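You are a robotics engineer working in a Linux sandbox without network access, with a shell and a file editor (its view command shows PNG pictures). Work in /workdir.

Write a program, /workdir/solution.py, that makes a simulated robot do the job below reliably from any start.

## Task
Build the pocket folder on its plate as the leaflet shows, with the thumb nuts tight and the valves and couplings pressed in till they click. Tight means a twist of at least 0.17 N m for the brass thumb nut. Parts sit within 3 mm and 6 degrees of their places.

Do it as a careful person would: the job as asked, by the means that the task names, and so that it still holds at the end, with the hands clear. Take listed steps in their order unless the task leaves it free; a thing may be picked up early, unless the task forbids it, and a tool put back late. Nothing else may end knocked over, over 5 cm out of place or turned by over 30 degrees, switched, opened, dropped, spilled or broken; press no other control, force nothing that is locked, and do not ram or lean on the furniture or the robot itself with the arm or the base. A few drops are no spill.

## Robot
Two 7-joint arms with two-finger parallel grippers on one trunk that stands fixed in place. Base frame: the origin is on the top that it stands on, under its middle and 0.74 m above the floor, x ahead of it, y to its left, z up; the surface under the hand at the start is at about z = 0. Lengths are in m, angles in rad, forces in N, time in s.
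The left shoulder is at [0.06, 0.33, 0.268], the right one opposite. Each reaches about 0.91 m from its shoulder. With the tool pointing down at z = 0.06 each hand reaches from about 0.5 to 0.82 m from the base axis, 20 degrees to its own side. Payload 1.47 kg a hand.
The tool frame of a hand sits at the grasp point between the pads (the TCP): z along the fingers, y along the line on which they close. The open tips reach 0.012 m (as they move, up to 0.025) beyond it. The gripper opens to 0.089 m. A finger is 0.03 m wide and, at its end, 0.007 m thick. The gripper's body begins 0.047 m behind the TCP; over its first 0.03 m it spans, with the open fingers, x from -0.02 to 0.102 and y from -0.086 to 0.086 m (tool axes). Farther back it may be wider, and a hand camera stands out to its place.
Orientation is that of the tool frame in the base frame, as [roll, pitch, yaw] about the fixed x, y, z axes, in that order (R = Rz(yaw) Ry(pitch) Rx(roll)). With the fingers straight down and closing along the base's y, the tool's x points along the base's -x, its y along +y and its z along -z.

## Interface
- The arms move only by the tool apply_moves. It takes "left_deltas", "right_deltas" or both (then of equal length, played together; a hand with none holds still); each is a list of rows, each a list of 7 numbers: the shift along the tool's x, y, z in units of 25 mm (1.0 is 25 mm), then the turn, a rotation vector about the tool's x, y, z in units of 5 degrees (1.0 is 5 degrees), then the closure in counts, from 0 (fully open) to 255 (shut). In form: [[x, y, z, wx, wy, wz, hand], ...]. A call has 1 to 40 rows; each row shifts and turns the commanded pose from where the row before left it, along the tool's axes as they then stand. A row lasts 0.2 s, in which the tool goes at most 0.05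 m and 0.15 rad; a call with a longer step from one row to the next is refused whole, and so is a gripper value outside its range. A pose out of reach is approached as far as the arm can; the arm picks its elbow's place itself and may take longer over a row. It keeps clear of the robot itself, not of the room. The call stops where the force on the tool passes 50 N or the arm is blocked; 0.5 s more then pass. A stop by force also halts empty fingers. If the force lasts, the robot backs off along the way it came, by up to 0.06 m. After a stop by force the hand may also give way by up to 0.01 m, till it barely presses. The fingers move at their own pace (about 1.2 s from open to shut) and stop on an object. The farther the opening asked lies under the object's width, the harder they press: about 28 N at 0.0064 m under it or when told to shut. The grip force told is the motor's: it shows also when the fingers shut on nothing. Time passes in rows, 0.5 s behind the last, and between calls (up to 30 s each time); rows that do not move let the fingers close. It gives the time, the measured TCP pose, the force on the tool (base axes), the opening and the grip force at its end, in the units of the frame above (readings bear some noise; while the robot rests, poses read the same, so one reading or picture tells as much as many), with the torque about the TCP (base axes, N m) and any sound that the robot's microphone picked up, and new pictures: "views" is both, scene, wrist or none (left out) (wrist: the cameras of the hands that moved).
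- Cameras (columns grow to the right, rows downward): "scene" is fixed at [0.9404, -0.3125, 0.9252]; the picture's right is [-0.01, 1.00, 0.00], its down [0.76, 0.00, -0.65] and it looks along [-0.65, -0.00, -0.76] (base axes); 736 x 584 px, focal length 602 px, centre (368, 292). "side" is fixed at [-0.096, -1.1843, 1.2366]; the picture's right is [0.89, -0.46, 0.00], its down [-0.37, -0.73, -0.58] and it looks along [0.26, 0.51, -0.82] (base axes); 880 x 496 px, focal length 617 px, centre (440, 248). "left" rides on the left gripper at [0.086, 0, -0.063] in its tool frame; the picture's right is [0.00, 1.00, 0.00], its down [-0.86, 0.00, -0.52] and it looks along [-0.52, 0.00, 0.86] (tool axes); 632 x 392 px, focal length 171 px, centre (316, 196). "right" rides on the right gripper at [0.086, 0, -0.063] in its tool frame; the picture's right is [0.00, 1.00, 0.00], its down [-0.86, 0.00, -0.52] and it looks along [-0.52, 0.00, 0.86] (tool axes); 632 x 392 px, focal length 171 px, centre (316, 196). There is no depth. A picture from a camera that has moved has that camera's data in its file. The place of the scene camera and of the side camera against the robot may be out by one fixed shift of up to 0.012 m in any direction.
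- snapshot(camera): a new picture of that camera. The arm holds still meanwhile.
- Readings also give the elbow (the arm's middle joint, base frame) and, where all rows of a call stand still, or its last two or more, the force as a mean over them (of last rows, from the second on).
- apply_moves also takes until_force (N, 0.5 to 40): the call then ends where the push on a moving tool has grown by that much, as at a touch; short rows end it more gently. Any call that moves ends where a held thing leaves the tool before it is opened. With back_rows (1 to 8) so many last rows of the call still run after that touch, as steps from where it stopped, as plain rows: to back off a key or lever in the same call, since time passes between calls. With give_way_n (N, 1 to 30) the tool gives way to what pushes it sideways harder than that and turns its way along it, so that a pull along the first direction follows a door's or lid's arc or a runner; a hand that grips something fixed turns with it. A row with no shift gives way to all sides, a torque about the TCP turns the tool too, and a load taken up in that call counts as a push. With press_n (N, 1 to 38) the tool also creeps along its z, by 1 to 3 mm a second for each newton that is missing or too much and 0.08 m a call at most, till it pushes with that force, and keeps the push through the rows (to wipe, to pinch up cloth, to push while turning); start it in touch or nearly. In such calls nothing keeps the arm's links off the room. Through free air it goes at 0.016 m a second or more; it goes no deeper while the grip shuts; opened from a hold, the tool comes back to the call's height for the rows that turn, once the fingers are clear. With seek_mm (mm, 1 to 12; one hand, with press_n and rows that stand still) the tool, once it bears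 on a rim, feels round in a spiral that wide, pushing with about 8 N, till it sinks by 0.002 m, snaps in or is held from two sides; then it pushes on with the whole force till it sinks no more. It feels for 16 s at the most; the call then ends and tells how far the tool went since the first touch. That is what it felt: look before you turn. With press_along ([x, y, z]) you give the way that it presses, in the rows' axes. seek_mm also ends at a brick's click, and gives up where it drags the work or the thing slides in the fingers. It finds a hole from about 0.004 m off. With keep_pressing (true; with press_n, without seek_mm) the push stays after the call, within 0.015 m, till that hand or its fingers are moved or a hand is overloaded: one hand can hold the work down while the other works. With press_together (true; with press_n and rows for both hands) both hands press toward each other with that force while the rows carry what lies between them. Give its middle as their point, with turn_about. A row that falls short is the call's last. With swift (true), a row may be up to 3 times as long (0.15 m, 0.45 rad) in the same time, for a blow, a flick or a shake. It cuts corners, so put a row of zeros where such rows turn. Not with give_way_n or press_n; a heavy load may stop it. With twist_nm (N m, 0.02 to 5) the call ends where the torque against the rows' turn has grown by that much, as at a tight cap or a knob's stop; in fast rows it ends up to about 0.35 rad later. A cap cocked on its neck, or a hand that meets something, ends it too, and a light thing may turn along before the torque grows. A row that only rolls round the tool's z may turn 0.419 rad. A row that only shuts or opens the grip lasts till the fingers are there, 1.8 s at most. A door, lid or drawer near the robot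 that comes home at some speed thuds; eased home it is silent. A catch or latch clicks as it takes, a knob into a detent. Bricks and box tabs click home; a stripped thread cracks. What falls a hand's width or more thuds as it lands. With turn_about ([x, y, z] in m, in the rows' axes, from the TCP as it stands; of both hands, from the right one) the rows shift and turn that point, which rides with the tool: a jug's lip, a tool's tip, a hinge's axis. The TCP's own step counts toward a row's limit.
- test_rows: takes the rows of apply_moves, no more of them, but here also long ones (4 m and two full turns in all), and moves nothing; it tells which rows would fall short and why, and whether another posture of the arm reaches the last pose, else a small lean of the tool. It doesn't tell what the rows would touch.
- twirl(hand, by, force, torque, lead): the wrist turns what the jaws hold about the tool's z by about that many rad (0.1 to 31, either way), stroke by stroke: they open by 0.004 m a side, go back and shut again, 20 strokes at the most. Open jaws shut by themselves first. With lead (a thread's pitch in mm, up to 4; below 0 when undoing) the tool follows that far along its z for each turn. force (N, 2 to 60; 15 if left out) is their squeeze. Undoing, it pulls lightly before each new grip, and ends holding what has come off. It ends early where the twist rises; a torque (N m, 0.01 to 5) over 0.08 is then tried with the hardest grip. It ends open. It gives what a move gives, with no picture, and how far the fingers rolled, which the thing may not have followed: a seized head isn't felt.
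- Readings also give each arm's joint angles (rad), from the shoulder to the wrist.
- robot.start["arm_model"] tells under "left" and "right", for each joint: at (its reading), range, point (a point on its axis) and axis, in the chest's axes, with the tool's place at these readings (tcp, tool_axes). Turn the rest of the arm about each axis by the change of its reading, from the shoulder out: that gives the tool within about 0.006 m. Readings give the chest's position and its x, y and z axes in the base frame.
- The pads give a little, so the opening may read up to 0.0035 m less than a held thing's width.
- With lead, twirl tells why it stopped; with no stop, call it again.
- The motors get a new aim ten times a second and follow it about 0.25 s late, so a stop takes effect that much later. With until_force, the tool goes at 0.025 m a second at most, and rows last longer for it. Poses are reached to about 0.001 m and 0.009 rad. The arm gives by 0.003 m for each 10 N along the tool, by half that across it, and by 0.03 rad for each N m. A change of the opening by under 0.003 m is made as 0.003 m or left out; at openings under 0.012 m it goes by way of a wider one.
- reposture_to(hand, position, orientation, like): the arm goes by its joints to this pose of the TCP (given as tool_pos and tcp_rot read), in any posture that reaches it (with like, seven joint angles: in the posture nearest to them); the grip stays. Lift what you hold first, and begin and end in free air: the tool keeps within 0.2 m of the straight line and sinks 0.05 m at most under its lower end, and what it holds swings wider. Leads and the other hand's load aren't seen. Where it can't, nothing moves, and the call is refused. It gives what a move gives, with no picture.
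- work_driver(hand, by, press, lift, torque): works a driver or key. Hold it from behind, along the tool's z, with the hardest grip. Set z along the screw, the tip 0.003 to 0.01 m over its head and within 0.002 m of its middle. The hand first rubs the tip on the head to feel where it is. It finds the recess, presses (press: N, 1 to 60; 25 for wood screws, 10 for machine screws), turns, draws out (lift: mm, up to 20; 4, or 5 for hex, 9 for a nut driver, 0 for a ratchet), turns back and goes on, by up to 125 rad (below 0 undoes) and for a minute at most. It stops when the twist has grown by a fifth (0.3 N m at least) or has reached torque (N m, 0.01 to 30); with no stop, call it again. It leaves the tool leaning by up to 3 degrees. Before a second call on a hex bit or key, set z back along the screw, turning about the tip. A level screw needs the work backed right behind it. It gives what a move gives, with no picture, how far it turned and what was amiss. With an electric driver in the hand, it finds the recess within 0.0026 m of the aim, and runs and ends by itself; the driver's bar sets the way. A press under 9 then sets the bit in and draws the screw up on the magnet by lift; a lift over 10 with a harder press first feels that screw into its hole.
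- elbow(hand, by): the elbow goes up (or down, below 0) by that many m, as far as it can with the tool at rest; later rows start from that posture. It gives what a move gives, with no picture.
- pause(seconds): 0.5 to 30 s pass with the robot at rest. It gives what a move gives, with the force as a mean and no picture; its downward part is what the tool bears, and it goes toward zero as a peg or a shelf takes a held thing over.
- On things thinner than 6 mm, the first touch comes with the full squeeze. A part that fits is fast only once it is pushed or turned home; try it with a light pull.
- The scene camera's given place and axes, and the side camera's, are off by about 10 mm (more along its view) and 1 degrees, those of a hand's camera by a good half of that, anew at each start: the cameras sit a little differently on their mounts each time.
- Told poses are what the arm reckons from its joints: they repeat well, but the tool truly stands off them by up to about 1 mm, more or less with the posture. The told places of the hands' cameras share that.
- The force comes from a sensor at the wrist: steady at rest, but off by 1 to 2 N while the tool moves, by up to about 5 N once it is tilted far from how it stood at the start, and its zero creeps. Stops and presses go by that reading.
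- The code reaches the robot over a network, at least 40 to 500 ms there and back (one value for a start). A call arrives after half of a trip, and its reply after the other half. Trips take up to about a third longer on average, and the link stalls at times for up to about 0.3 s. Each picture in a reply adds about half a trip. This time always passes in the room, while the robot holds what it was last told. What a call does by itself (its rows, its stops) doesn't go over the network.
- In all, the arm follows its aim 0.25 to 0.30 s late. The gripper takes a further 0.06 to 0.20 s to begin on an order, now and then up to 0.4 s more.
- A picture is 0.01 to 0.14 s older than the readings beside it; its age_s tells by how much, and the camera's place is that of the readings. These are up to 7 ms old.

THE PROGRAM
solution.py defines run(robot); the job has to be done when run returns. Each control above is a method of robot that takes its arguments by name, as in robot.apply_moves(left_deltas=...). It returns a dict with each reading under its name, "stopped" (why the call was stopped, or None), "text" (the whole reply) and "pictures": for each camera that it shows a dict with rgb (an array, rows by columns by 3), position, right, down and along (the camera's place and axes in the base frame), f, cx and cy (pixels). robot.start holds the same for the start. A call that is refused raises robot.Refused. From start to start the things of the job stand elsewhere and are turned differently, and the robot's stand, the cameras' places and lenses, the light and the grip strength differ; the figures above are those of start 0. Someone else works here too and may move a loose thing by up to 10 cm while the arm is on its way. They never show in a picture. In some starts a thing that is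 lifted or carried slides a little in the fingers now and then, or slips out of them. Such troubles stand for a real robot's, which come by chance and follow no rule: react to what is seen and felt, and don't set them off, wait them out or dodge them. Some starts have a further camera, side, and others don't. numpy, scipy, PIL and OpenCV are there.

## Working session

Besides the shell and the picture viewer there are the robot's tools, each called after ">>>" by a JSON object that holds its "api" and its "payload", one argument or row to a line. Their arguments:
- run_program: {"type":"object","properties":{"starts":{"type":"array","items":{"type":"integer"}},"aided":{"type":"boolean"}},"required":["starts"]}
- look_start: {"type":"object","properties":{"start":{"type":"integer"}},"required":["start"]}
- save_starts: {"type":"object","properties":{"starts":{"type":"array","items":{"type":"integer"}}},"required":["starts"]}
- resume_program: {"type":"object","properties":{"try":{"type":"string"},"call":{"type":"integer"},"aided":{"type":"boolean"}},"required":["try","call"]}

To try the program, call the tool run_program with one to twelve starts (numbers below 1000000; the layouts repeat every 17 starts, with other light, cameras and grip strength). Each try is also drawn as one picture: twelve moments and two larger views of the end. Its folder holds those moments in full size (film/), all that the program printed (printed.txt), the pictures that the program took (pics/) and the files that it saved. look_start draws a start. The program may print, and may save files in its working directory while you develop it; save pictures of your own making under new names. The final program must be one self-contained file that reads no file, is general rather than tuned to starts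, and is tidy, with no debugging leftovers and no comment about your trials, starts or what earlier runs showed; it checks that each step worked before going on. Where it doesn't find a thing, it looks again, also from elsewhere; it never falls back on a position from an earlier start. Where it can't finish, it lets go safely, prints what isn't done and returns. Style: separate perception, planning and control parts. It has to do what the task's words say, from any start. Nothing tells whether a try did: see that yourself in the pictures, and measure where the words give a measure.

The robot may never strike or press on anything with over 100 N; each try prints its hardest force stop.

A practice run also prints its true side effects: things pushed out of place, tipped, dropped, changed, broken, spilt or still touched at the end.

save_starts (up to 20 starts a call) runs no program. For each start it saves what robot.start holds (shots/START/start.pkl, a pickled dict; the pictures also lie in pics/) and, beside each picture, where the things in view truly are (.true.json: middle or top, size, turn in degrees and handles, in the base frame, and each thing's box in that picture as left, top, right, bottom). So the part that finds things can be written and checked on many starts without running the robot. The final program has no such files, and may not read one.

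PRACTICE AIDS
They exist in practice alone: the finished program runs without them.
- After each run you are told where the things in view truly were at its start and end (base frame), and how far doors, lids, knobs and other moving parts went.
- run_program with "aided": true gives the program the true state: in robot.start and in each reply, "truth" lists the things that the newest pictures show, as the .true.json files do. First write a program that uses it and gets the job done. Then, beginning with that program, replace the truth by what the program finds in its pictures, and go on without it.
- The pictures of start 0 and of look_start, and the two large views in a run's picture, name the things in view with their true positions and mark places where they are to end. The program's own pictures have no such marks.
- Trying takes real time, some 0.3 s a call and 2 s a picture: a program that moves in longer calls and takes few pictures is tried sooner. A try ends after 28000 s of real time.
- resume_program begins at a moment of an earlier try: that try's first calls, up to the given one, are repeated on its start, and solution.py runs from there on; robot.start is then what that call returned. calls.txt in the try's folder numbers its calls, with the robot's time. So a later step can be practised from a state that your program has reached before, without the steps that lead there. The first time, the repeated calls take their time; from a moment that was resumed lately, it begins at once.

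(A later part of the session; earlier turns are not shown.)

```bash
cd /workdir; cat src/c2_things.py src/c3_scene.py src/d1_robot.py
```

```text
# For each tone: its strength in a colour, the size of its patches, and the least that counts.
TONES = {
    "blue": (lambda r, g, b: (b - r) / (r + g + b + 0.3), 34 * MM, 0.1),
    "red": (lambda r, g, b: (r - g - np.abs(g - b)) / (r + g + b + 0.3), 18 * MM, 0.05),
    "green": (lambda r, g, b: (g - np.maximum(r, b)) / (r + g + b + 0.3), 18 * MM, 0.04),
    "wood": (lambda r, g, b: np.minimum((r - b) / (r + g + b + 0.3), 0.1), 90 * MM, 0.04),
    "dark": (lambda r, g, b: -np.log(np.maximum(r, np.maximum(g, b)) + 0.2), 28 * MM, 0.2),
    "brass": (lambda r, g, b: (np.minimum(r, g) - b) / (r + g + b + 0.3), 24 * MM, 0.04),
    "light": (lambda r, g, b: np.log((r + g + b) / 3 + 0.1), 13 * MM, 0.035),
}


def patches(colours, known, grid, tone):
    """The middles of the patches of a tone in a picture from above, the strongest first."""
    strength, size, least = TONES[tone]
    cells = size / grid.cell
    image = cv2.GaussianBlur(strength(*np.moveaxis(colours, 2, 0)).astype(np.float32), None, 0.7)
    image[~known] = strength(1.0, 1.0, 1.0)
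    image = cv2.morphologyEx(image, cv2.MORPH_TOPHAT, np.ones((int(cells) * 2 + 1,) * 2))
    image = cv2.GaussianBlur(image, None, cells / 3.2)
    peaks = (image == ndimage.maximum_filter(image, int(cells / 2) * 2 + 1)) & (image > least) & known
    return grid.points[peaks][np.argsort(-image[peaks])].astype(float)


def guesses(view, kind, spot, floor):
    """The likeliest poses of a thing whose anchor shows at a spot."""
    pixel = view.pixel_size(spot)
    level = int(np.clip(np.log2(kind.shape.radius / pixel / 12), 0, 2))
    step = pixel * 2 ** level
    reach = np.ceil(max(7 * MM, 0.65 * length(kind.core - kind.anchor).max()) / step)
    shifts = lattice(*[np.arange(-reach, reach + 1) * step] * 2)
    found = []
    for rest in kind.rests:
        height = floor + carry(rest, kind.anchor)[2]
        x, y, _ = spot + (view.eye - spot) * (height - spot[2]) / (view.eye[2] - spot[2])
        yaws = [0] if kind.is_round and abs(rest[2, 2]) > 0.9 else np.arange(0, 360, 7.5) * DEG
        poses = [planar(x, y, yaw, floor) @ rest for yaw in yaws]
        scores = search(view, kind.shape, poses, shifts, level)
        best = scores.max(1)
        tops = (best == ndimage.maximum_filter1d(best, 7, mode="wrap"))
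        found += [(best[i], shift(shifts[scores[i].argmax()]) @ poses[i]) for i in np.flatnonzero(tops)]
    found.sort(key=lambda pair: -pair[0])
    return [pose for score, pose in found[:3] if score > max(0.27, 0.75 * found[0][0])]


def is_bare(colours):
    """Which of these colours may be the table's."""
    return (colours.min(-1) > 0.6) & (colours.min(-1) > 0.85 * colours.max(-1))


def stands_out(view, thing, tone, others, on_table):
    """Whether a thing's core has the tone and what lies round it has not."""
    outward = np.c_[circle(1, corners=16), np.zeros(16)]
    corners = carry(thing.pose, thing.shape.corners)
    drop = (view.eye[2] - corners[:, 2].min() - MM) / (view.eye[2] - corners[:, 2:])
    shadow = view.eye + (corners - view.eye) * drop
    ring = shadow[(outward @ shadow.T).argmax(1)] + 5 * MM * outward
    along = np.r_[0, np.cumsum(length(np.roll(ring, -1, 0) - ring))]
    ring = np.column_stack([np.interp(np.arange(32) / 32 * along[-1], along[:-1], column,
                                      period=along[-1]) for column in ring.T])
    ring = ring[view.shows(ring)]
    for other in others:
        ring = ring[~other.hides(view.eye, ring)]
    core = carry(thing.pose, thing.kind.core)
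    core = core[view.shows(core)]
    if len(ring) < 8 or len(core) < 4:
        return False
    around, inside = (view.sample(view.project(points)[0][None])[0] / view.white
                      for points in (ring, core))
    strength, _, least = TONES[tone]
    own = np.percentile(strength(*inside.T), 30)
    return (own > max(np.median(strength(*around.T)), strength(0.8, 0.8, 0.8)) + 0.7 * least
            and own > np.percentile(strength(*around.T), 85)
            and (not on_table or is_bare(around).mean() > 0.5))


def lying_play(kind, pose):
    """How a thing may be off on the table; a round one that stands has no turn to be found."""
    return ON_TABLE * (1, 1, 1, 1, 1, 1e-3 if kind.is_round and abs(pose[2, 2]) > 0.9 else 1)


def end_over_end(plug, pose):
    """The pose of a plug whose body is in the same place, with the stem at its other end."""
    return pose @ shift((0, 0, 2 * plug.anchor[2])) @ turn(X, np.pi)


def right_way_round(view, plug, pose, others):
    """A plug's pose or its reverse, by the edges that only one of the two would show."""
    def own_edges(pose, rival):
        outline = Outline(view, plug.shape, pose, others)
        beyond = view.eye + 1.5 * (carry(pose, outline.local) - view.eye)
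        own = ~Body(plug.shape, rival).hides(view.eye, beyond, view.pixel_size(place_of(pose)) / 2)
        weights = outline.weights[own]
        return np.sqrt(outline.snap(1).contrasts[own]) @ weights / (weights.sum() + 1e-9)

    reverse = fit([view], plug.shape, end_over_end(plug, pose), others=others)
    return pose if own_edges(pose, reverse) >= own_edges(reverse, pose) else reverse


def recognise(view, kind, poses, tones, others):
    """The thing that shows at one of the poses, or None."""
    if not poses:
        return None
    evidence, pose = best_fit(view, kind.shape, poses, freedom=lying_play(kind, poses[0]),
                              others=others)
    if kind in PLUGS and evidence > kind.chance:
        pose = right_way_round(view, kind, pose, others)
    outline = Outline(view, kind.shape, pose, others)
    thing = Thing(kind, pose, evidence, view.pixel_size(carry(pose, kind.anchor)),
                  outline.weights.sum() * (evidence - kind.chance))
    on_table = thing.boxes.floors().min() < 5 * MM
    if evidence > kind.chance and outline.share > 0.55 \
            and any(stands_out(view, thing, tone, others, on_table) for tone in tones):
        return thing
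    return None


def covers(eye, body, thing):
    """Whether a body takes the place of a thing's core, as seen from the eye."""
    return body.hides(eye, carry(thing.pose, thing.kind.core)).sum() >= 2


def detect(view, fixtures, low=TableGrid.LOW, high=TableGrid.HIGH):
    """The loose things that a view shows within a rectangle of the table."""
    grid = TableGrid(2 * MM, 10 * MM, low, high)
    colours, known = view.from_above(grid)
    table = cv2.blur((is_bare(colours) & known).astype(np.float32), (75, 75)) \
        > 0.3 * cv2.blur(known.astype(np.float32), (75, 75))
    found = []
    for tone in TONES:
        spots = patches(colours, known & table, grid, tone)
        spots = spots[(view.pixel_size(spots) < 3.2 * MM) & (view.slant(spots) < 58 * DEG)]
        others = fixtures + [thing for thing in found if thing.evidence > thing.kind.chance + 0.12]
        for body in others:
            spots = spots[~body.hides(view.eye, spots - 3 * MM * Z, 1.5 * MM)]
        for spot, kind in itertools.product(spots[:10], KINDS):
            if tone in kind.tones:
                thing = recognise(view, kind, guesses(view, kind, spot, 0.0), [tone], others)
                found += [thing] if thing else []
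    kept = []
    for thing in sorted(found, key=lambda thing: -thing.support):
        if not any(covers(view.eye, body, thing) for body in kept + fixtures) \
                and not any(covers(view.eye, thing, other) for other in kept):
            kept.append(thing)
    return kept


def measure_in_hand(view, held):
    """The pose of a held thing in the tool's frame; it may have slid between the pads."""
    def refined(start, freedom):
        pose = fit([view], held.shape, view.tool @ start,
                   np.array(freedom) * (MM, MM, MM, DEG, DEG, DEG), view.tool)
        return Outline(view, held.shape, pose).evidence(), inverse(view.tool) @ pose

    starts = [shift((x * MM, 0, z * MM)) @ turn(Y, swing * DEG) @ held.pose
              for x, z, swing in ((0, 0, 0), (0, 4, 0), (0, -4, 0), (4, 0, 0), (-4, 0, 0),
                                  (0, 0, 12), (0, 0, -12), (0, 8, 0))]
    if held.kind is VALVE:
        starts.append(end_over_end(VALVE, held.pose))
    evidence, pose = refined(held.pose, (0.4, 0.2, 0.4, 0.2, 0.5, 0.3))
    best, slid = max((refined(start, (3, 0.2, 3, 0.2, 8, 0.5)) for start in starts),
                     key=lambda pair: pair[0])
    return (best, slid) if best > evidence + 0.06 else (evidence, pose)


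def measure_seated(view, body, others):
    """The pose of a body that sits on its pins, where it has a little play."""
    play = np.array([0.7 * MM, 0.7 * MM, 0.1 * MM, 0.05 * DEG, 0.05 * DEG, 0.7 * DEG])
    return fit([view], body.shape, body.pose, play, others=others, reaches=(2.5, 1.5))


def stands_at(view, thing, others, rivals):
    """Whether a view bears out a thing's pose, and not one of the rival poses much better."""
    evidences = [Outline(view, thing.shape, measure_seated(view, Body(thing.shape, pose), others),
                         others).evidence() for pose in [thing.pose] + rivals]
    return evidences[0] > max(0.7 * thing.kind.chance, max(evidences) - 0.06)


class Scene:
    """What is known of the table: the fixtures, the loose parts and the fitted ones."""

    SURE = 6
    HALF_TABLE = (0.42, 0.68)

    def __init__(self, feet):
        self.feet = [Body(FOOT, planar(x, y, 0)) for x, y, _ in feet]
        self.feet.append(Body(MAST_FOOT, np.eye(4)))
        self.plate = self.leaflet = None
        self.loose, self.fitted = [], []
        self.ground = [place_of(foot.pose)[:2] for foot in self.feet]
        self.grid = TableGrid(0.04, 0.007)
        self.unseen = np.ones(self.grid.points.shape[:2], bool)

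    @property
    def fixtures(self):
        return self.feet + [body for body in (self.plate, self.leaflet) if body] + self.fitted

    def bodies(self, but=None):
        return [body for body in self.fixtures + self.loose if body is not but]

    def obstacles(self, but=None):
        room = [Body(SURROUNDINGS, self.plate.pose)] if self.plate else []
        return Boxes.joined([body.boxes for body in self.bodies(but) + room])

    def wanted(self, kind):
        return kind.count - sum(thing.kind is kind for thing in self.fitted)

    def at_hand(self, kind):
        """The loose things of a kind that are best borne out, no more than there can be."""
        things = [thing for thing in self.loose if thing.kind is kind]
        return sorted(things, key=lambda thing: -thing.support)[:self.wanted(kind)]

    def is_sure(self, thing):
        """Whether a thing is borne out well; a plug must have been seen from close by."""
        if thing.kind in PLUGS:
            return thing.inspected and thing.support > 5 * self.SURE
        return thing.support > self.SURE

    def sure(self, kind):
        return [thing for thing in self.at_hand(kind) if self.is_sure(thing)]

    def forget(self, thing):
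        self.loose = [other for other in self.loose if other is not thing]

    def observe(self, view, around=None, reach=0.16):
        """Brings the loose things up to date with a view, or with its part round a point."""
        low, high = (TableGrid.LOW, TableGrid.HIGH) if around is None \
            else (around[:2] - reach, around[:2] + reach)
        found = detect(view, self.fixtures, low, high)
        for old in list(self.loose):
            if not ((old.middle[:2] > low).all() and (old.middle[:2] < high).all()):
                continue
            new = next((new for new in found if new.kind is old.kind
                        and length(new.middle - old.middle) < 15 * MM), None)
            if new:
                found.remove(new)
                self._merge(old, new)
            else:
                self._check(view, old)
        for new in found:
            rivals = [old for old in self.loose
                      if covers(view.eye, old, new) or covers(view.eye, new, old)]
            if all(new.support > old.support for old in rivals):
                self.loose = [old for old in self.loose if old not in rivals] + [new]
        self.ground += [thing.middle[:2] for thing in self.loose if thing.support > 3 * self.SURE]
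        if around is None:
            self._note_seen(view)

    def confirm(self, view, thing):
        """Measures a thing anew in a close view; tells whether it shows where it should."""
        self.observe(view, thing.middle)
        if thing not in self.loose:
            return False
        evidence, pose = best_fit(view, thing.shape, [thing.pose], others=self.bodies(but=thing),
                                  freedom=lying_play(thing.kind, thing.pose))
        if evidence < thing.kind.chance:
            self.forget(thing)
            return False
        thing.pose, thing.pixel = pose, min(thing.pixel, view.pixel_size(thing.middle))
        return True

    @staticmethod
    def _merge(old, new):
        moved = length(new.middle - old.middle) > 3 * new.pixel + 2 * MM
        if new.pixel < 1.2 * old.pixel or (moved and new.support > 2 * Scene.SURE):
            old.pose, old.evidence, old.pixel = new.pose, new.evidence, new.pixel
            old.inspected = new.inspected or (old.inspected and not moved)
        old.support += new.support

    def _check(self, view, old):
        """Looks whether a thing is still there, and forgets it if it plainly isn't."""
        others = self.bodies(but=old)
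        outline = Outline(view, old.shape, old.pose, others)
        pixel = view.pixel_size(old.middle)
        if outline.share < 0.7 or pixel > max(1.6 * MM, old.pixel) \
                or view.slant(old.middle) > 52 * DEG:
            return
        new = recognise(view, old.kind, [old.pose], old.kind.tones, others)
        if new:
            self._merge(old, new)
        elif outline.evidence() < 0.4 * old.kind.chance and pixel < max(1.2 * old.pixel, 1.25 * MM) \
                or pixel < 0.6 * old.pixel:
            self.loose.remove(old)
        else:
            old.support = old.support / 2 - 2
            if old.support < 0:
                self.loose.remove(old)

    def forget_seen(self):
        self.unseen[:] = True

    def _note_seen(self, view):
        points = self.grid.points.reshape(-1, 3).astype(float)
        seen = view.shows(points) & (view.pixel_size(points) < 1.8 * MM) \
            & (view.slant(points) < 52 * DEG)
        for body in self.feet + [self.leaflet]:
            seen &= ~body.hides(view.eye, points)
        self.unseen &= ~seen.reshape(self.unseen.shape)

    def next_spot(self, centre, radius, side_sign):
        """Where most of the table round a centre is still unseen, or None."""
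        points = self.grid.points
        away = length(points[..., :2] - centre[:2])
        behind = carry(inverse(self.leaflet.pose), points)
        on_table = (np.abs(carry(inverse(self.plate.pose), points))[..., :2] < self.HALF_TABLE).all(-1)
        likely = on_table * np.exp(-(away / radius) ** 2) \
            * ((behind[..., 0] < 0) | (np.abs(behind[..., 1]) > 0.22))
        gain = ndimage.gaussian_filter(likely * self.unseen, 2.5, mode="constant") * self.unseen
        if gain.max() < 0.02:
            return None
        gain[points[..., 1] * side_sign < -0.1] *= 0.3
        spot = points.reshape(-1, 3)[gain.argmax()].astype(float)
        self.unseen &= length(points - spot) > 0.09
        return spot

    def free_spots(self, but=None):
        """Places on the table with the free room round each."""
        points = self.grid.points.reshape(-1, 3).astype(float)
        ground = np.vstack(self.ground + [carry(self.plate.pose, PLATE.corners)[:, :2]])
        points = points[Delaunay(ground).find_simplex(points[:, :2]) >= 0]
        return points * (1, 1, 0), self.obstacles(but).distances(points).min(0)


# =============================================================================
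# Planning
# =============================================================================

JOINT_LOW = np.array([-3.054, -2.025, -3.054, -0.052, -3.054, -0.85, -3.054])
JOINT_HIGH = np.array([3.054, 2.059, 3.054, 3.07, 3.054, 3.107, 3.054])
UPPER_ARM = np.array([0.0525, 0, 0.293])
FOREARM = np.array([-0.0775, 0, 0.3425])
WRIST_TO_TCP = np.array([-0.076, 0, 0.247])
FLANGE = turn(Z, np.pi)

# Balls (x, y, z, radius in mm) that cover the right arm's links, from the foot to the wrist.
LINK_BALLS = [
    [(0, 0, z, 47) for z in (-250, -220, -190, -160, -130)],
    [(0, 0, -110, 47), (0, -20, -60, 47), (0, -20, 0, 47)],
    [(0, 30, 0, 47), (0, 65, 30, 45), (0, 70, 90, 45), (0, 45, 120, 45), (0, 0, 120, 47),
     (0, 0, 170, 45)],
    [(-52, 0, -80, 44), (-40, 10, -40, 44), (0, 25, 0, 44)],
    [(0, -20, 0, 43), (0, -65, 0, 40), (-40, -65, 40, 40), (-77, -60, 80, 40), (-77, 0, 90, 42),
     (-77, 0, 150, 40)],
    [(0, 0, -170, 40), (0, -20, -120, 37), (0, -55, -70, 30), (0, -62, 0, 36)],
    [(0, 20, 0, 40), (-40, 0, 0, 42), (-76, 0, 0, 40), (-76, 0, 50, 40)],
]
BALL_LINK = np.concatenate([[link] * len(balls) for link, balls in enumerate(LINK_BALLS)])
BALL_PAIRS = np.nonzero(BALL_LINK[:, None] >= BALL_LINK + 3 + (BALL_LINK[:, None] < 5))
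MAST_BALLS = MM * np.array(
    [(0, 0, z, 25) for z in range(20, 130, 20)]
    + [(-8 - 152 * s, 0, 120 + 630 * s, 24) for s in np.linspace(0, 1, 24)] + [(-120, 0, 820, 80)])


def turns(axis, angles):
    """A stack of poses, each turned about the y or z axis."""
    a, b = (0, 1) if axis is Z else (2, 0)
    poses = np.zeros(np.shape(angles) + (4, 4)) + np.eye(4)
    poses[..., a, a] = poses[..., b, b] = np.cos(angles)
    poses[..., b, a] = np.sin(angles)
    poses[..., a, b] = -poses[..., b, a]
    return poses


class Linkage:
    """Forward and inverse kinematics of one arm.  Joints count as on the right arm."""

    def __init__(self, side, start):
        mirror = -1 if side == "left" else 1
        self.signs = np.array([mirror, 1, mirror, 1, mirror, 1, mirror])
        self.shoulder = np.add(start["chest position"], start["arm_model"][side]["point"][1])
        balls = np.concatenate(LINK_BALLS) * MM
        self.centres, self.radii = balls[:, :3] * (1, mirror, 1), balls[:, 3]

    def frames(self, joints):
        """The poses of the foot, the six links and the tool, for rows of joint angles."""
        q = np.atleast_2d(joints).T
        steps = [turns(Z, q[0]), turns(Y, q[1]), turns(Z, q[2]) @ shift(UPPER_ARM),
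                 turns(Y, q[3]), shift(FOREARM) @ turns(Z, q[4]), turns(Y, q[5]),
                 shift(WRIST_TO_TCP) @ turns(Z, q[6]) @ FLANGE]
        poses = [np.tile(shift(self.shoulder), (q.shape[1], 1, 1))]
        for step in steps:
            poses.append(poses[-1] @ step)
        return np.stack(poses, 1)

    def tool(self, joints):
        return self.frames(joints)[:, -1]

    def balls(self, frames):
        links = frames[:, BALL_LINK]
        return np.einsum("nbij,bj->nbi", links[..., :3, :3], self.centres) + links[..., :3, 3]

    def alike(self, a, b):
        """Whether two postures put the elbow and all beyond it in about the same place."""
        balls = self.balls(self.frames([a, b]))[:, BALL_LINK > 3]
        return length(balls[0] - balls[1]).max() < 0.05 and np.abs(a - b)[3:].max() < 0.4

    def solve(self, pose, rolls=np.linspace(-2.85, 2.85, 58), spare=0.1):
        """All postures that reach the pose with the last joint at one of the given angles."""
        sixth = pose @ FLANGE @ turns(Z, -rolls) @ shift(-WRIST_TO_TCP)
        span = np.einsum("nji,nj->ni", sixth[:, :3, :3], sixth[:, :3, 3] - self.shoulder)
        upper, fore = length(UPPER_ARM), length(FOREARM)
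        straight = np.arccos(UPPER_ARM @ FOREARM / (upper * fore))
        found = []
        with np.errstate(invalid="ignore"):
            q4 = straight + np.arccos((length(span) ** 2 - upper ** 2 - fore ** 2)
                                      / (2 * upper * fore))
            local = turns(Y, -q4)[:, :3, :3] @ UPPER_ARM + FOREARM
            spread = np.arccos(local[:, 2] / np.hypot(span[:, 0], span[:, 2]))
            for branch in (spread, -spread):
                q6 = wrap(np.arctan2(-span[:, 0], span[:, 2]) + branch)
                fifth = np.einsum("nij,nj->ni", turns(Y, q6)[:, :3, :3], span)
                q5 = wrap(np.arctan2(0, local[:, 0]) - np.arctan2(fifth[:, 1], fifth[:, 0]))
                third = sixth @ turns(Y, -q6) @ turns(Z, -q5) @ turns(Y, -q4)
                for sign in (1, -1):
                    found.append(np.c_[np.arctan2(sign * third[:, 1, 2], sign * third[:, 0, 2]),
                                       sign * np.arccos(third[:, 2, 2]),
                                       np.arctan2(sign * third[:, 2, 1], -sign * third[:, 2, 0]),
                                       q4, q5, q6, rolls])
            found = np.vstack(found)
            within = ((found > JOINT_LOW + spare) & (found < JOINT_HIGH - spare)).all(1)
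            return found[within & (found[:, 3] > straight + 0.35)]

    def follow(self, joints, poses):
        """The postures in which the arm goes on through nearby poses, or None."""
        postures = []
        for pose in poses:
            found = self.solve(pose, joints[6] + np.linspace(-0.5, 0.5, 21), spare=0.05)
            found = found[np.abs(found - joints).max(1) < 0.8]
            if not len(found):
                return None
            joints = found[length(found - joints).argmin()]
            postures.append(joints)
        return np.array(postures)
```

```bash
cd /workdir; cat src/d2_paths.py src/d3_transfers.py
```

```text
class Workspace:
    """Tells how much room an arm has among the things, the robot itself and the room."""

    LIMIT = 0.03
    SELF_MARGIN = 0.012
    LINK_MARGIN = 0.02
    SHY_IN_TRAVEL, SHY_AT_WORK = 0.02, 0.007
    BEHIND = -0.55

    def __init__(self, arm, other_balls, obstacles, floor, opening, load=None):
        self.arm, self.obstacles, self.floor = arm, obstacles, floor
        self.other_balls = other_balls
        self.tool = Boxes.joined([gripper(opening).boxes] + ([load] if load else []))

    def tool_room(self, poses):
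        """The gap between the gripper with its load and the things or the floor set for it."""
        boxes = self.tool.at(poses)
        gaps = np.minimum(boxes.gaps(self.obstacles, self.LIMIT), boxes.floors() - self.floor)
        return gaps.reshape(-1, len(self.tool.poses)).min(1)

    def arm_room(self, joints, shy=SHY_IN_TRAVEL):
        """What is left of the margins round the links; the other arm gets so much more of one."""
        balls = np.vstack([MAST_BALLS, self.other_balls + (0, 0, 0, shy)])
        frames = self.arm.frames(joints)
        centres, radii = self.arm.balls(frames), self.arm.radii
        a, b = BALL_PAIRS
        own = (length(centres[:, a] - centres[:, b]) - radii[a] - radii[b]).min(1)
        outer, outer_radii = centres[:, BALL_LINK > 1], radii[BALL_LINK > 1]
        others = (length(outer[:, :, None] - balls[:, :3]) - balls[:, 3]).min(2)
        near = np.concatenate([centres[:, BALL_LINK < 5],
                               np.zeros((len(frames), 1, 1)) + balls[:, :3]], 1)
        local = (near - frames[:, -1, None, :3, 3]) @ frames[:, -1, :3, :3]
        tool = self.tool.distances(local.reshape(-1, 3)).min(0).reshape(len(frames), -1)
        tool -= np.r_[radii[BALL_LINK < 5], balls[:, 3]]
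        things = np.minimum(outer[..., 0] - self.BEHIND, outer[..., 2])
        tall = self.obstacles[self.obstacles.halves.max(1) > 0.02]
        things = np.minimum(things, tall.distances(outer.reshape(-1, 3))
                            .min(0, initial=1).reshape(things.shape))
        robot = np.min([own, (others - outer_radii).min(1), tool.min(1)], 0)
        return np.minimum(robot - self.SELF_MARGIN,
                          (things - outer_radii).min(1) - self.LINK_MARGIN)

    def postures(self, pose, near, shy=SHY_IN_TRAVEL):
        """Yields free postures at a pose as (cost, joints), the best first and no two alike."""
        joints = self.arm.solve(pose)
        costs = strain(joints) + 0.2 * joint_distance(joints, near)
        rooms = np.full(len(joints), np.nan)
        while costs.min(initial=np.inf) < np.inf:
            best = costs.argmin()
            if np.isnan(rooms[best]):
                batch = np.argsort(np.where(np.isnan(rooms), costs, np.inf))[:24]
                batch = batch[np.isnan(rooms[batch]) & (costs[batch] < np.inf)]
                rooms[batch] = self.arm_room(joints[batch], shy)
                costs[batch] += np.where(rooms[batch] > 0, cramp(rooms[batch]), np.inf)
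            else:
                yield costs[best], joints[best]
                costs[joint_distance(joints, joints[best]) < 0.35] = np.inf


def joint_distance(a, b):
    return length((a - b) * (1, 1, 0.8, 0.8, 0.6, 0.6, 0.3))


def cramp(room):
    return 50 * np.maximum(0.025 - room, 0)


def strain(joints):
    """How awkward postures are: near the joints' ends, with a low elbow or a twisted or flipped wrist."""
    spare = np.minimum(joints - JOINT_LOW, JOINT_HIGH - joints)
    return (3 * np.maximum(0.45 - spare, 0).sum(-1) + 0.25 * np.abs(joints[..., 4])
            + 0.1 * np.abs(joints[..., 2]) + np.maximum(np.abs(joints[..., [2, 4]]) - 1.6, 0).sum(-1)
            + 2 * np.maximum(np.abs(joints[..., 1]) - 0.9, 0)
            + 2 * np.maximum(0.35 - np.abs(np.sin(joints[..., 5])), 0)
            + 1.5 * (joints[..., 5] < 0) + 6 * np.maximum(joints[..., 3] - 2.85, 0))


class PathPlanner:
    """Finds ways through joint space that keep clear of everything."""

    TOOL_MARGIN = 0.015

    def __init__(self, space, start, goal):
        self.space, self.start, self.goal = space, start, goal
        ends = np.array([start, goal])
        self.arm_margin = min(0.01, space.arm_room(ends).min() - 0.002)
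        self.tool_margin = min(self.TOOL_MARGIN,
                               space.tool_room(space.arm.tool(ends)).min() - 0.002)

    def _clear(self, joints):
        """Which postures keep the margins, with the hand low and not pointing up."""
        tools = self.space.arm.tool(joints)
        clear = (tools[:, 2, 2] < 0.4) & (tools[:, 2, 3] < 0.7)
        for check in (lambda: self.space.tool_room(tools[clear]) >= self.tool_margin,
                      lambda: self.space.arm_room(joints[clear]) >= self.arm_margin):
            if clear.any():
                clear[clear] = check()
        return clear

    def _free(self, a, b):
        line = np.linspace(a, b, int(joint_distance(a, b) / 0.04) + 2)
        return self._clear(line[::6]).all() and self._clear(line).all()

    def _waypoints(self, seed, count=120):
        """Postures near the straight way, and easy ones all round with the hand pointing down."""
        random = np.random.default_rng(seed)
        between = self.start + random.uniform(-0.1, 1.1, (2 * count, 1)) * (self.goal - self.start)
        near, easy = between[:count], between[count:]
        near += random.normal(size=near.shape) * random.uniform(0.05, 0.5, (count, 1))
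        easy[:, :5] = np.c_[easy[:, 0], np.zeros((count, 4))] \
            + random.uniform((-1, -1.2, -0.4, 1.3, -0.4), (1, 0.5, 0.4, 2.8, 0.4), (count, 5))
        easy[:, 5] = np.pi - easy[:, 1] - easy[:, 3] + random.uniform(-0.7, 0.4, count)
        points = np.clip(between, JOINT_LOW + 0.15, JOINT_HIGH - 0.15)
        return points[self._clear(points)]

    def plan(self, patience, variant=0):
        """The postures to go through, ending with the goal, or None.  Variants take detours."""
        if not variant and self._free(self.start, self.goal):
            return self._in_pieces([self.start, self.goal])
        points = np.vstack([self.start, self.goal, self._waypoints(variant)])
        places = self.space.arm.tool(points)[:, :3, 3]
        costs = joint_distance(points[:, None], points) + 2 * length(places[:, None] - places) + 0.3
        costs[0, 1] = costs[1, 0] = 0
        free = set()
        for _ in range(patience):
            onward = dijkstra(costs, indices=1, return_predecessors=True)[1]
            path = [0]
            while path[-1] > -1 and path[-1] != 1:
                path.append(onward[path[-1]])
            if path[-1] != 1:
                return None
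            for a, b in reversed(list(zip(path, path[1:]))):
                if (a, b) not in free and not self._free(points[a], points[b]):
                    costs[a, b] = costs[b, a] = 0
                    break
                free.add((a, b))
            else:
                return self._in_pieces(points[path])
        return None

    def _in_pieces(self, path):
        """Cuts a path into pieces in which the tool goes nearly straight and doesn't sink."""
        pieces = []
        for a, b in zip(path, path[1:]):
            places = self.space.arm.tool(np.linspace(a, b, 12))[:, :3, 3]
            along = unit(places[-1] - places[0])
            aside = length(np.cross(places - places[0], along)).max()
            overshoot = length(places - (places[0] + places[-1]) / 2).max() \
                - length(places[-1] - places[0]) / 2
            sink = min(places[0, 2], places[-1, 2]) - places[:, 2].min()
            if max(aside, overshoot) > 0.13 or sink > 0.03:
                pieces += self._in_pieces([a, (a + b) / 2, b])
            else:
                pieces.append(b)
        return pieces


def arm_balls(arm, joints):
    """An arm with its gripper as rows of centre and radius."""
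    frames = arm.frames(joints)
    hand = np.array([(0, 0, -0.14, 0.06), (0, 0, -0.07, 0.09), (0, 0, -0.01, 0.065),
                     (0.08, 0, -0.1, 0.06)])
    return np.r_[np.c_[arm.balls(frames)[0], arm.radii],
                 np.c_[carry(frames[0, -1], hand[:, :3]), hand[:, 3]]]


SIDES = {"left": 1, "right": -1}
OTHER = {"left": "right", "right": "left"}
TILTS = np.array([0, 15, -15, 30, -30, 45, -38, 58]) * DEG
PARTS_HEIGHT, TRAVEL_HEIGHT, LEAFLET_HEIGHT = 0.035, 0.085, 0.29
HOVER, RELEASE = 0.045, 7 * MM
NUT_WIDTH, NUT_GRIP = 23.5 * MM, 4 * MM

# A grip gives the tool's pose in the thing's frame.  An approach leads to the tool's pose at
# a thing or a seat, from a hover that lies one step back.  A station adds the hand, its posture
# over the hover at the height at which it travels, and its posture at the approach's end.
Grip = namedtuple("Grip", "cost tool width")
Approach = namedtuple("Approach", "cost pose back opening")
Station = namedtuple("Station", "cost approach side joints low")
Transfer = namedtuple("Transfer", "cost thing grip station goals")


def by_cost(options):
    return sorted(options, key=lambda option: option[0])


def distance_between(a, b):
    """How far two poses lie apart; a turn counts as the way that it takes 50 mm from its axis."""
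    six = untwist(inverse(a) @ b)
    return length(six[:3]) + 0.05 * length(six[3:])


def pad_point(tilt, sunk, tip):
    """The middle of the level line across a pad that runs so far above its lowest corner."""
    rise = abs(np.sin(tilt))
    along = min(sunk / max(rise, 1e-9), 2 * PAD_HALF)
    back = (sunk + max(sunk - 2 * PAD_HALF * rise, 0)) / np.cos(tilt) / 2
    return np.array([np.sign(tilt) * (along / 2 - PAD_HALF), 0, tip - back])


def grips(thing):
    """The ways to take a thing as it lies."""
    floor = carry(thing.pose, thing.shape.corners)[:, 2].min()
    surface = np.vstack([thing.shape.points, thing.shape.corners])
    for site in thing.kind.sites:
        axis, point = thing.pose[:3, :3] @ site.axis, carry(thing.pose, np.multiply(site.point, MM))
        if abs(axis[2]) > 0.35:
            continue
        width, deepest = site.width * MM, min(site.deepest * MM, point[2] - floor - 1.5 * MM)
        shares = (0, 0.5, -0.5, 1, -1) if site.reach > 5 else (0,)
        for across, tilt, share in itertools.product((axis, -axis), TILTS, shares):
            ahead = unit(np.cross(across, -Z))
            level = frame(np.column_stack([ahead, across, np.cross(ahead, across)]),
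                          point + share * site.reach * MM * ahead)
            sunk = min(site.depth * MM + PAD_HALF * abs(np.sin(tilt)), deepest)
            tool = inverse(thing.pose) @ level @ turn(Y, tilt) \
                @ shift(-pad_point(tilt, sunk, tip_reach(width)))
            if gripper(width + 2 * MM).boxes.at(tool).distances(surface).min() > 0:
                yield Grip(site.cost + 2 * abs(tilt) + 0.6 * abs(share), tool, width)


def elbow_room(pose, back, opening, obstacles):
    """What is left of the gripper's margins, 4 mm at most, on its way from a hover to a pose."""
    boxes = gripper(opening).boxes
    margins = np.where(np.arange(len(boxes.poses)) < FINGER_BOXES, 0.7 * MM, 4 * MM)
    if (boxes.at(pose).floors() < margins).any():
        return -np.inf
    room = 4 * MM
    for shares in ([0], [0.15, 0.35, 0.65, 1]):
        if room > -MM:
            gaps = boxes.at([shift(share * back) @ pose for share in shares]).gaps(obstacles, 8 * MM)
            room = min(room, (gaps.reshape(len(shares), -1) - margins).min())
    return room


def tightness(room):
    return 0.25 * (4 - room / MM)


def approach_to_take(thing, grip, obstacles):
    """The way in for the open fingers, along them or from straight above, or None."""
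    pose = thing.pose @ grip.tool
    backs = [-0.06 * pose[:3, 2]] * bool(pose[2, 2] > -0.98) + [HOVER * Z]
    for spare, back in itertools.product((12 * MM, 7 * MM), backs):
        room = min(elbow_room(pose, back, grip.width + spare, obstacles), spare - 6 * MM)
        if room > 0 and thing.boxes.at([shift(share * back) for share in (0.3, 0.6, 1)]) \
                .gaps(obstacles, MM).min() > 0:
            return Approach(tightness(room), pose, back, grip.width + spare)
    return None


def approaches_to_leave(kind, grip, goals, obstacles, least=0.0):
    """The ways down to those of the goals at which the fingers can open."""
    found = []
    for goal in goals:
        pose, back = goal @ grip.tool, max(HOVER, kind.entry + 0.012) * Z
        lean = np.pi - lean_of(pose)
        if lean > 65 * DEG:
            continue
        room = elbow_room(pose, back, grip.width + RELEASE, obstacles)
        if room > least:
            found.append(Approach(lean + tightness(room), pose, back, grip.width + RELEASE))
    return by_cost(found)


def spins(kind, seat):
    """The poses that do for a seat."""
    count = 24 if kind in PLUGS else 12 if kind.is_round else 1
    return [seat @ turn(Z, 2 * np.pi * k / count) for k in range(count)]


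class Planner:
    """Chooses hands, grips and postures.  The hand that doesn't work is taken to be parked."""

    AWKWARD = 8.5

    def __init__(self, scene, arms, parked):
        self.scene, self.arms, self.parked = scene, arms, parked
        self.failures = []
        self._stations = {}

    def choose_parking(self):
        """Has each arm wait turned outward, as far back as its surroundings need."""
        for side, arm in self.arms.items():
            space = self.space(side, FULL_OPENING, self.scene.obstacles())
            for yaw in SIDES[side] * np.array([90, 115, 140]) * DEG:
                pose = planar(*arm.shoulder[:2], yaw) @ shift((0.37, 0, 0.38)) @ pointing(0)
                if space.tool_room(pose)[0] >= space.LIMIT:
                    break
            postures = arm.solve(pose)
            self.parked[side] = postures[strain(postures).argmin()]

    def space(self, side, opening, obstacles, load=None, other_joints=None):
        other = OTHER[side]
        joints = self.parked[other] if other_joints is None else other_joints
        floor = PARTS_HEIGHT if self.scene.leaflet else LEAFLET_HEIGHT
        return Workspace(self.arms[side], arm_balls(self.arms[other], joints), obstacles, floor,
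                         opening, load)

    def nearer_side(self, point):
        return min(SIDES, key=lambda side: length(point[:2] - self.arms[side].shoulder[:2]))

    def lookouts(self, side, opening, mount, spot, distance, near, yaws, tilts, overhead):
        """Postures in which the hand's camera faces a spot or is right over it, the best first."""
        space = self.space(side, opening, self.scene.obstacles())
        found = []
        for (rank, tilt), yaw in itertools.product(enumerate(tilts), yaws):
            camera = pointing(yaw, tilt) @ mount
            eye = spot + distance * (Z if overhead else -camera[:3, 2])
            pose = shift(eye - place_of(camera)) @ pointing(yaw, tilt)
            if len(found) < 12 and space.tool_room(pose)[0] > 0.02:
                found += [(cost + 0.6 * min(rank, 1) + self._doubt(side, joints), joints)
                          for cost, joints in itertools.islice(space.postures(pose, near), 1)]
        return [joints for _, joints in by_cost(found)]

    def _station(self, side, approach, load, obstacles, near):
        """How an arm gets down along an approach from the height at which it travels, or None."""
        key = side, approach.opening, (np.round([*approach.pose.flat, *approach.back], 4) + 0).tobytes()
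        if key not in self._stations:
            space = self.space(side, approach.opening, obstacles, load)
            self._stations[key] = self._way_down(side, space, approach, near)
        return self._stations[key]

    def _way_down(self, side, space, approach, near):
        hover = shift(approach.back) @ approach.pose
        rise = max(TRAVEL_HEIGHT - space.tool.at(hover).floors().min(), 0) * Z
        ways = [[shift(share * (rise + retreat * self.away_from_other(side, hover))) @ hover
                 for share in (0, 0.33, 0.67, 1)] for retreat in (0, 0.03, 0.06)]
        ways = [way for way in ways
                if space.tool.at(way).gaps(space.obstacles, space.LIMIT).min() > 2 * MM]
        lows = space.postures(approach.pose, near, space.SHY_AT_WORK)
        found = []
        for cost, low in itertools.islice(lows, 4 if ways else 0):
            for way in ways:
                postures = space.arm.follow(low, way)
                if postures is None or space.arm_room(postures, space.SHY_AT_WORK).min() < 0:
                    continue
                room, doubt = space.arm_room(postures[-1])[0], self._doubt(side, postures[-1])
                if room > 0 and doubt < np.inf:
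                    total = cost + approach.cost + cramp(room) + cramp(space.tool_room(way[-1])[0])
                    found.append(Station(total + doubt, approach, side, postures[-1], low))
                    if not doubt:
                        return by_cost(found)[0]
                    break
        return by_cost(found)[0] if found else None

    def _doubt(self, side, joints):
        """What it costs that a hand has failed near this pose; too many failures rule it out."""
        tool = self.arms[side].tool
        near = [tried for where, tried in self.failures
                if where == side and distance_between(tool(tried)[0], tool(joints)[0]) < 0.025]
        same = sum(joint_distance(tried, joints) < 0.3 for tried in near)
        return 2 * len(near) + same if same < 2 and len(near) < 4 else np.inf

    def away_from_other(self, side, pose):
        return unit((place_of(pose) - self.arms[OTHER[side]].shoulder) * (1, 1, 0))

    def _stations_for(self, side, approaches, load, obstacles, near):
        return by_cost(filter(None, (self._station(side, approach, load, obstacles, near)
                                     for approach in approaches)))

    def placings(self, side, held, width, goals, near):
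        """The stations at which a held thing, given in the tool's frame, comes to one of the goals."""
        self._stations.clear()
        obstacles = self.scene.obstacles()
        ends = approaches_to_leave(held.kind, Grip(0, inverse(held.pose), width), goals, obstacles)
        return self._stations_for(side, ends, held.boxes, obstacles, near)

    def transfer(self, things, goals, postures, enough=8):
        """The best way to bring one of the things to one of the goals, or None."""
        self._stations.clear()
        around = {thing: self.scene.obstacles(but=thing) for thing in things}
        found = []
        for _, grip, thing in by_cost((grip.cost, grip, thing)
                                      for thing in things for grip in grips(thing)):
            if len(found) >= enough or any(plan.cost < grip.cost + 1 for plan in found):
                break
            obstacles, load = around[thing], thing.shape.boxes.at(inverse(grip.tool))
            start = approach_to_take(thing, grip, obstacles)
            ends = start and approaches_to_leave(thing.kind, grip, goals, obstacles)
            for side, near in postures.items() if ends else ():
                take = self._station(side, start, load, obstacles, near)
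                leave = take and self._stations_for(side, ends, load, obstacles, take.joints)
                if leave:
                    found.append(Transfer(grip.cost + take.cost + leave[0].cost, thing, grip, take, goals))
        return by_cost(found)[0] if found else None

    def overheads(self, thing, height, opening, postures):
        """The stations at which the fingertips, pointing down, stand so high over a fitted thing's origin."""
        self._stations.clear()
        obstacles = self.scene.obstacles(but=thing)
        tool = raised(shift(place_of(thing.pose)), height + tip_reach(opening))
        approaches = [Approach(0, tool @ pointing(yaw), HOVER * Z, opening)
                      for yaw in np.arange(0, 360, 30) * DEG]
        return by_cost(station for side, near in postures.items()
                       for station in self._stations_for(side, approaches, None, obstacles, near))

    def turnings(self, nut, postures):
        """The stations from which a nut can be turned, each with how far the hand may roll either way."""
        obstacles, opening = self.scene.obstacles(but=nut), NUT_WIDTH + 10 * MM
        found = []
        for station in self.overheads(nut, NUT_GRIP, opening, postures):
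            space = self.space(station.side, opening, obstacles)
            rolls = np.arange(1, 7) * 0.2
            joints = station.low + np.outer(np.r_[rolls, -rolls], np.eye(7)[6])
            gaps = space.tool.at(space.arm.tool(joints)).gaps(obstacles, space.LIMIT)
            free = (space.arm_room(joints) > 3 * MM) & (np.abs(joints[:, 6]) < 2.8) \
                & (gaps.reshape(len(joints), -1)[:, :FINGER_BOXES].min(1) > MM) \
                & (gaps.reshape(len(joints), -1)[:, FINGER_BOXES:].min(1) > 8 * MM)
            roll = 0.2 * np.cumprod(free.reshape(2, -1).all(0)).sum()
            found += [(station.cost + 1.5 / roll, station, roll)] if roll else []
        return [option[1:] for option in by_cost(found)]

    def resting_poses(self, kind, but=None, count=5):
        """For each of the best free spots on the table, the poses in which a thing may lie there."""
        points, room = self.scene.free_spots(but)
        reach = np.min([np.abs(length(points[:, :2] - arm.shoulder[:2]) - 0.4)
                        for arm in self.arms.values()], 0)
        room = room - kind.shape.radius
        score = np.where(room > 0.015, np.minimum(room, 0.1) - 0.25 * reach
                         - 0.05 * length(points - place_of(self.scene.plate.pose)), -np.inf)
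        for _ in range(count):
            if score.max() > -np.inf:
                spot = points[score.argmax()]
                score[length(points - spot) < 0.1] = -np.inf
                yield [planar(*spot[:2], yaw) @ rest for rest in kind.rests
                       for yaw in np.arange(0, 360, 30) * DEG]

    def relay(self, things, goals, postures, worth):
        """A transfer that lays one of the things down where the onward way costs less than worth."""
        for thing in things:
            for poses in self.resting_poses(thing.kind, but=thing):
                if not self.transfer([thing], poses, postures, 1):
                    continue
                onward = [(self.transfer([Thing(thing.kind, pose)], goals, postures, 2), pose)
                          for pose in poses]
                onward = by_cost((plan.cost, pose) for plan, pose in onward if plan and plan.cost < worth)
                for count in (2, len(onward)) if onward else ():
                    plan = self.transfer([thing], [pose for _, pose in onward[:count]], postures)
                    if plan and plan.cost < worth:
                        return plan
        return None

    def next_transfer(self, things, goals, postures):
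        """The straight transfer, or a relay where there is none or it is awkward."""
        straight = self.transfer(things, goals, postures)
        if straight and straight.cost < self.AWKWARD:
            return straight
        return self.relay(things, goals, postures, straight.cost - 1.5 if straight else np.inf) or straight
```

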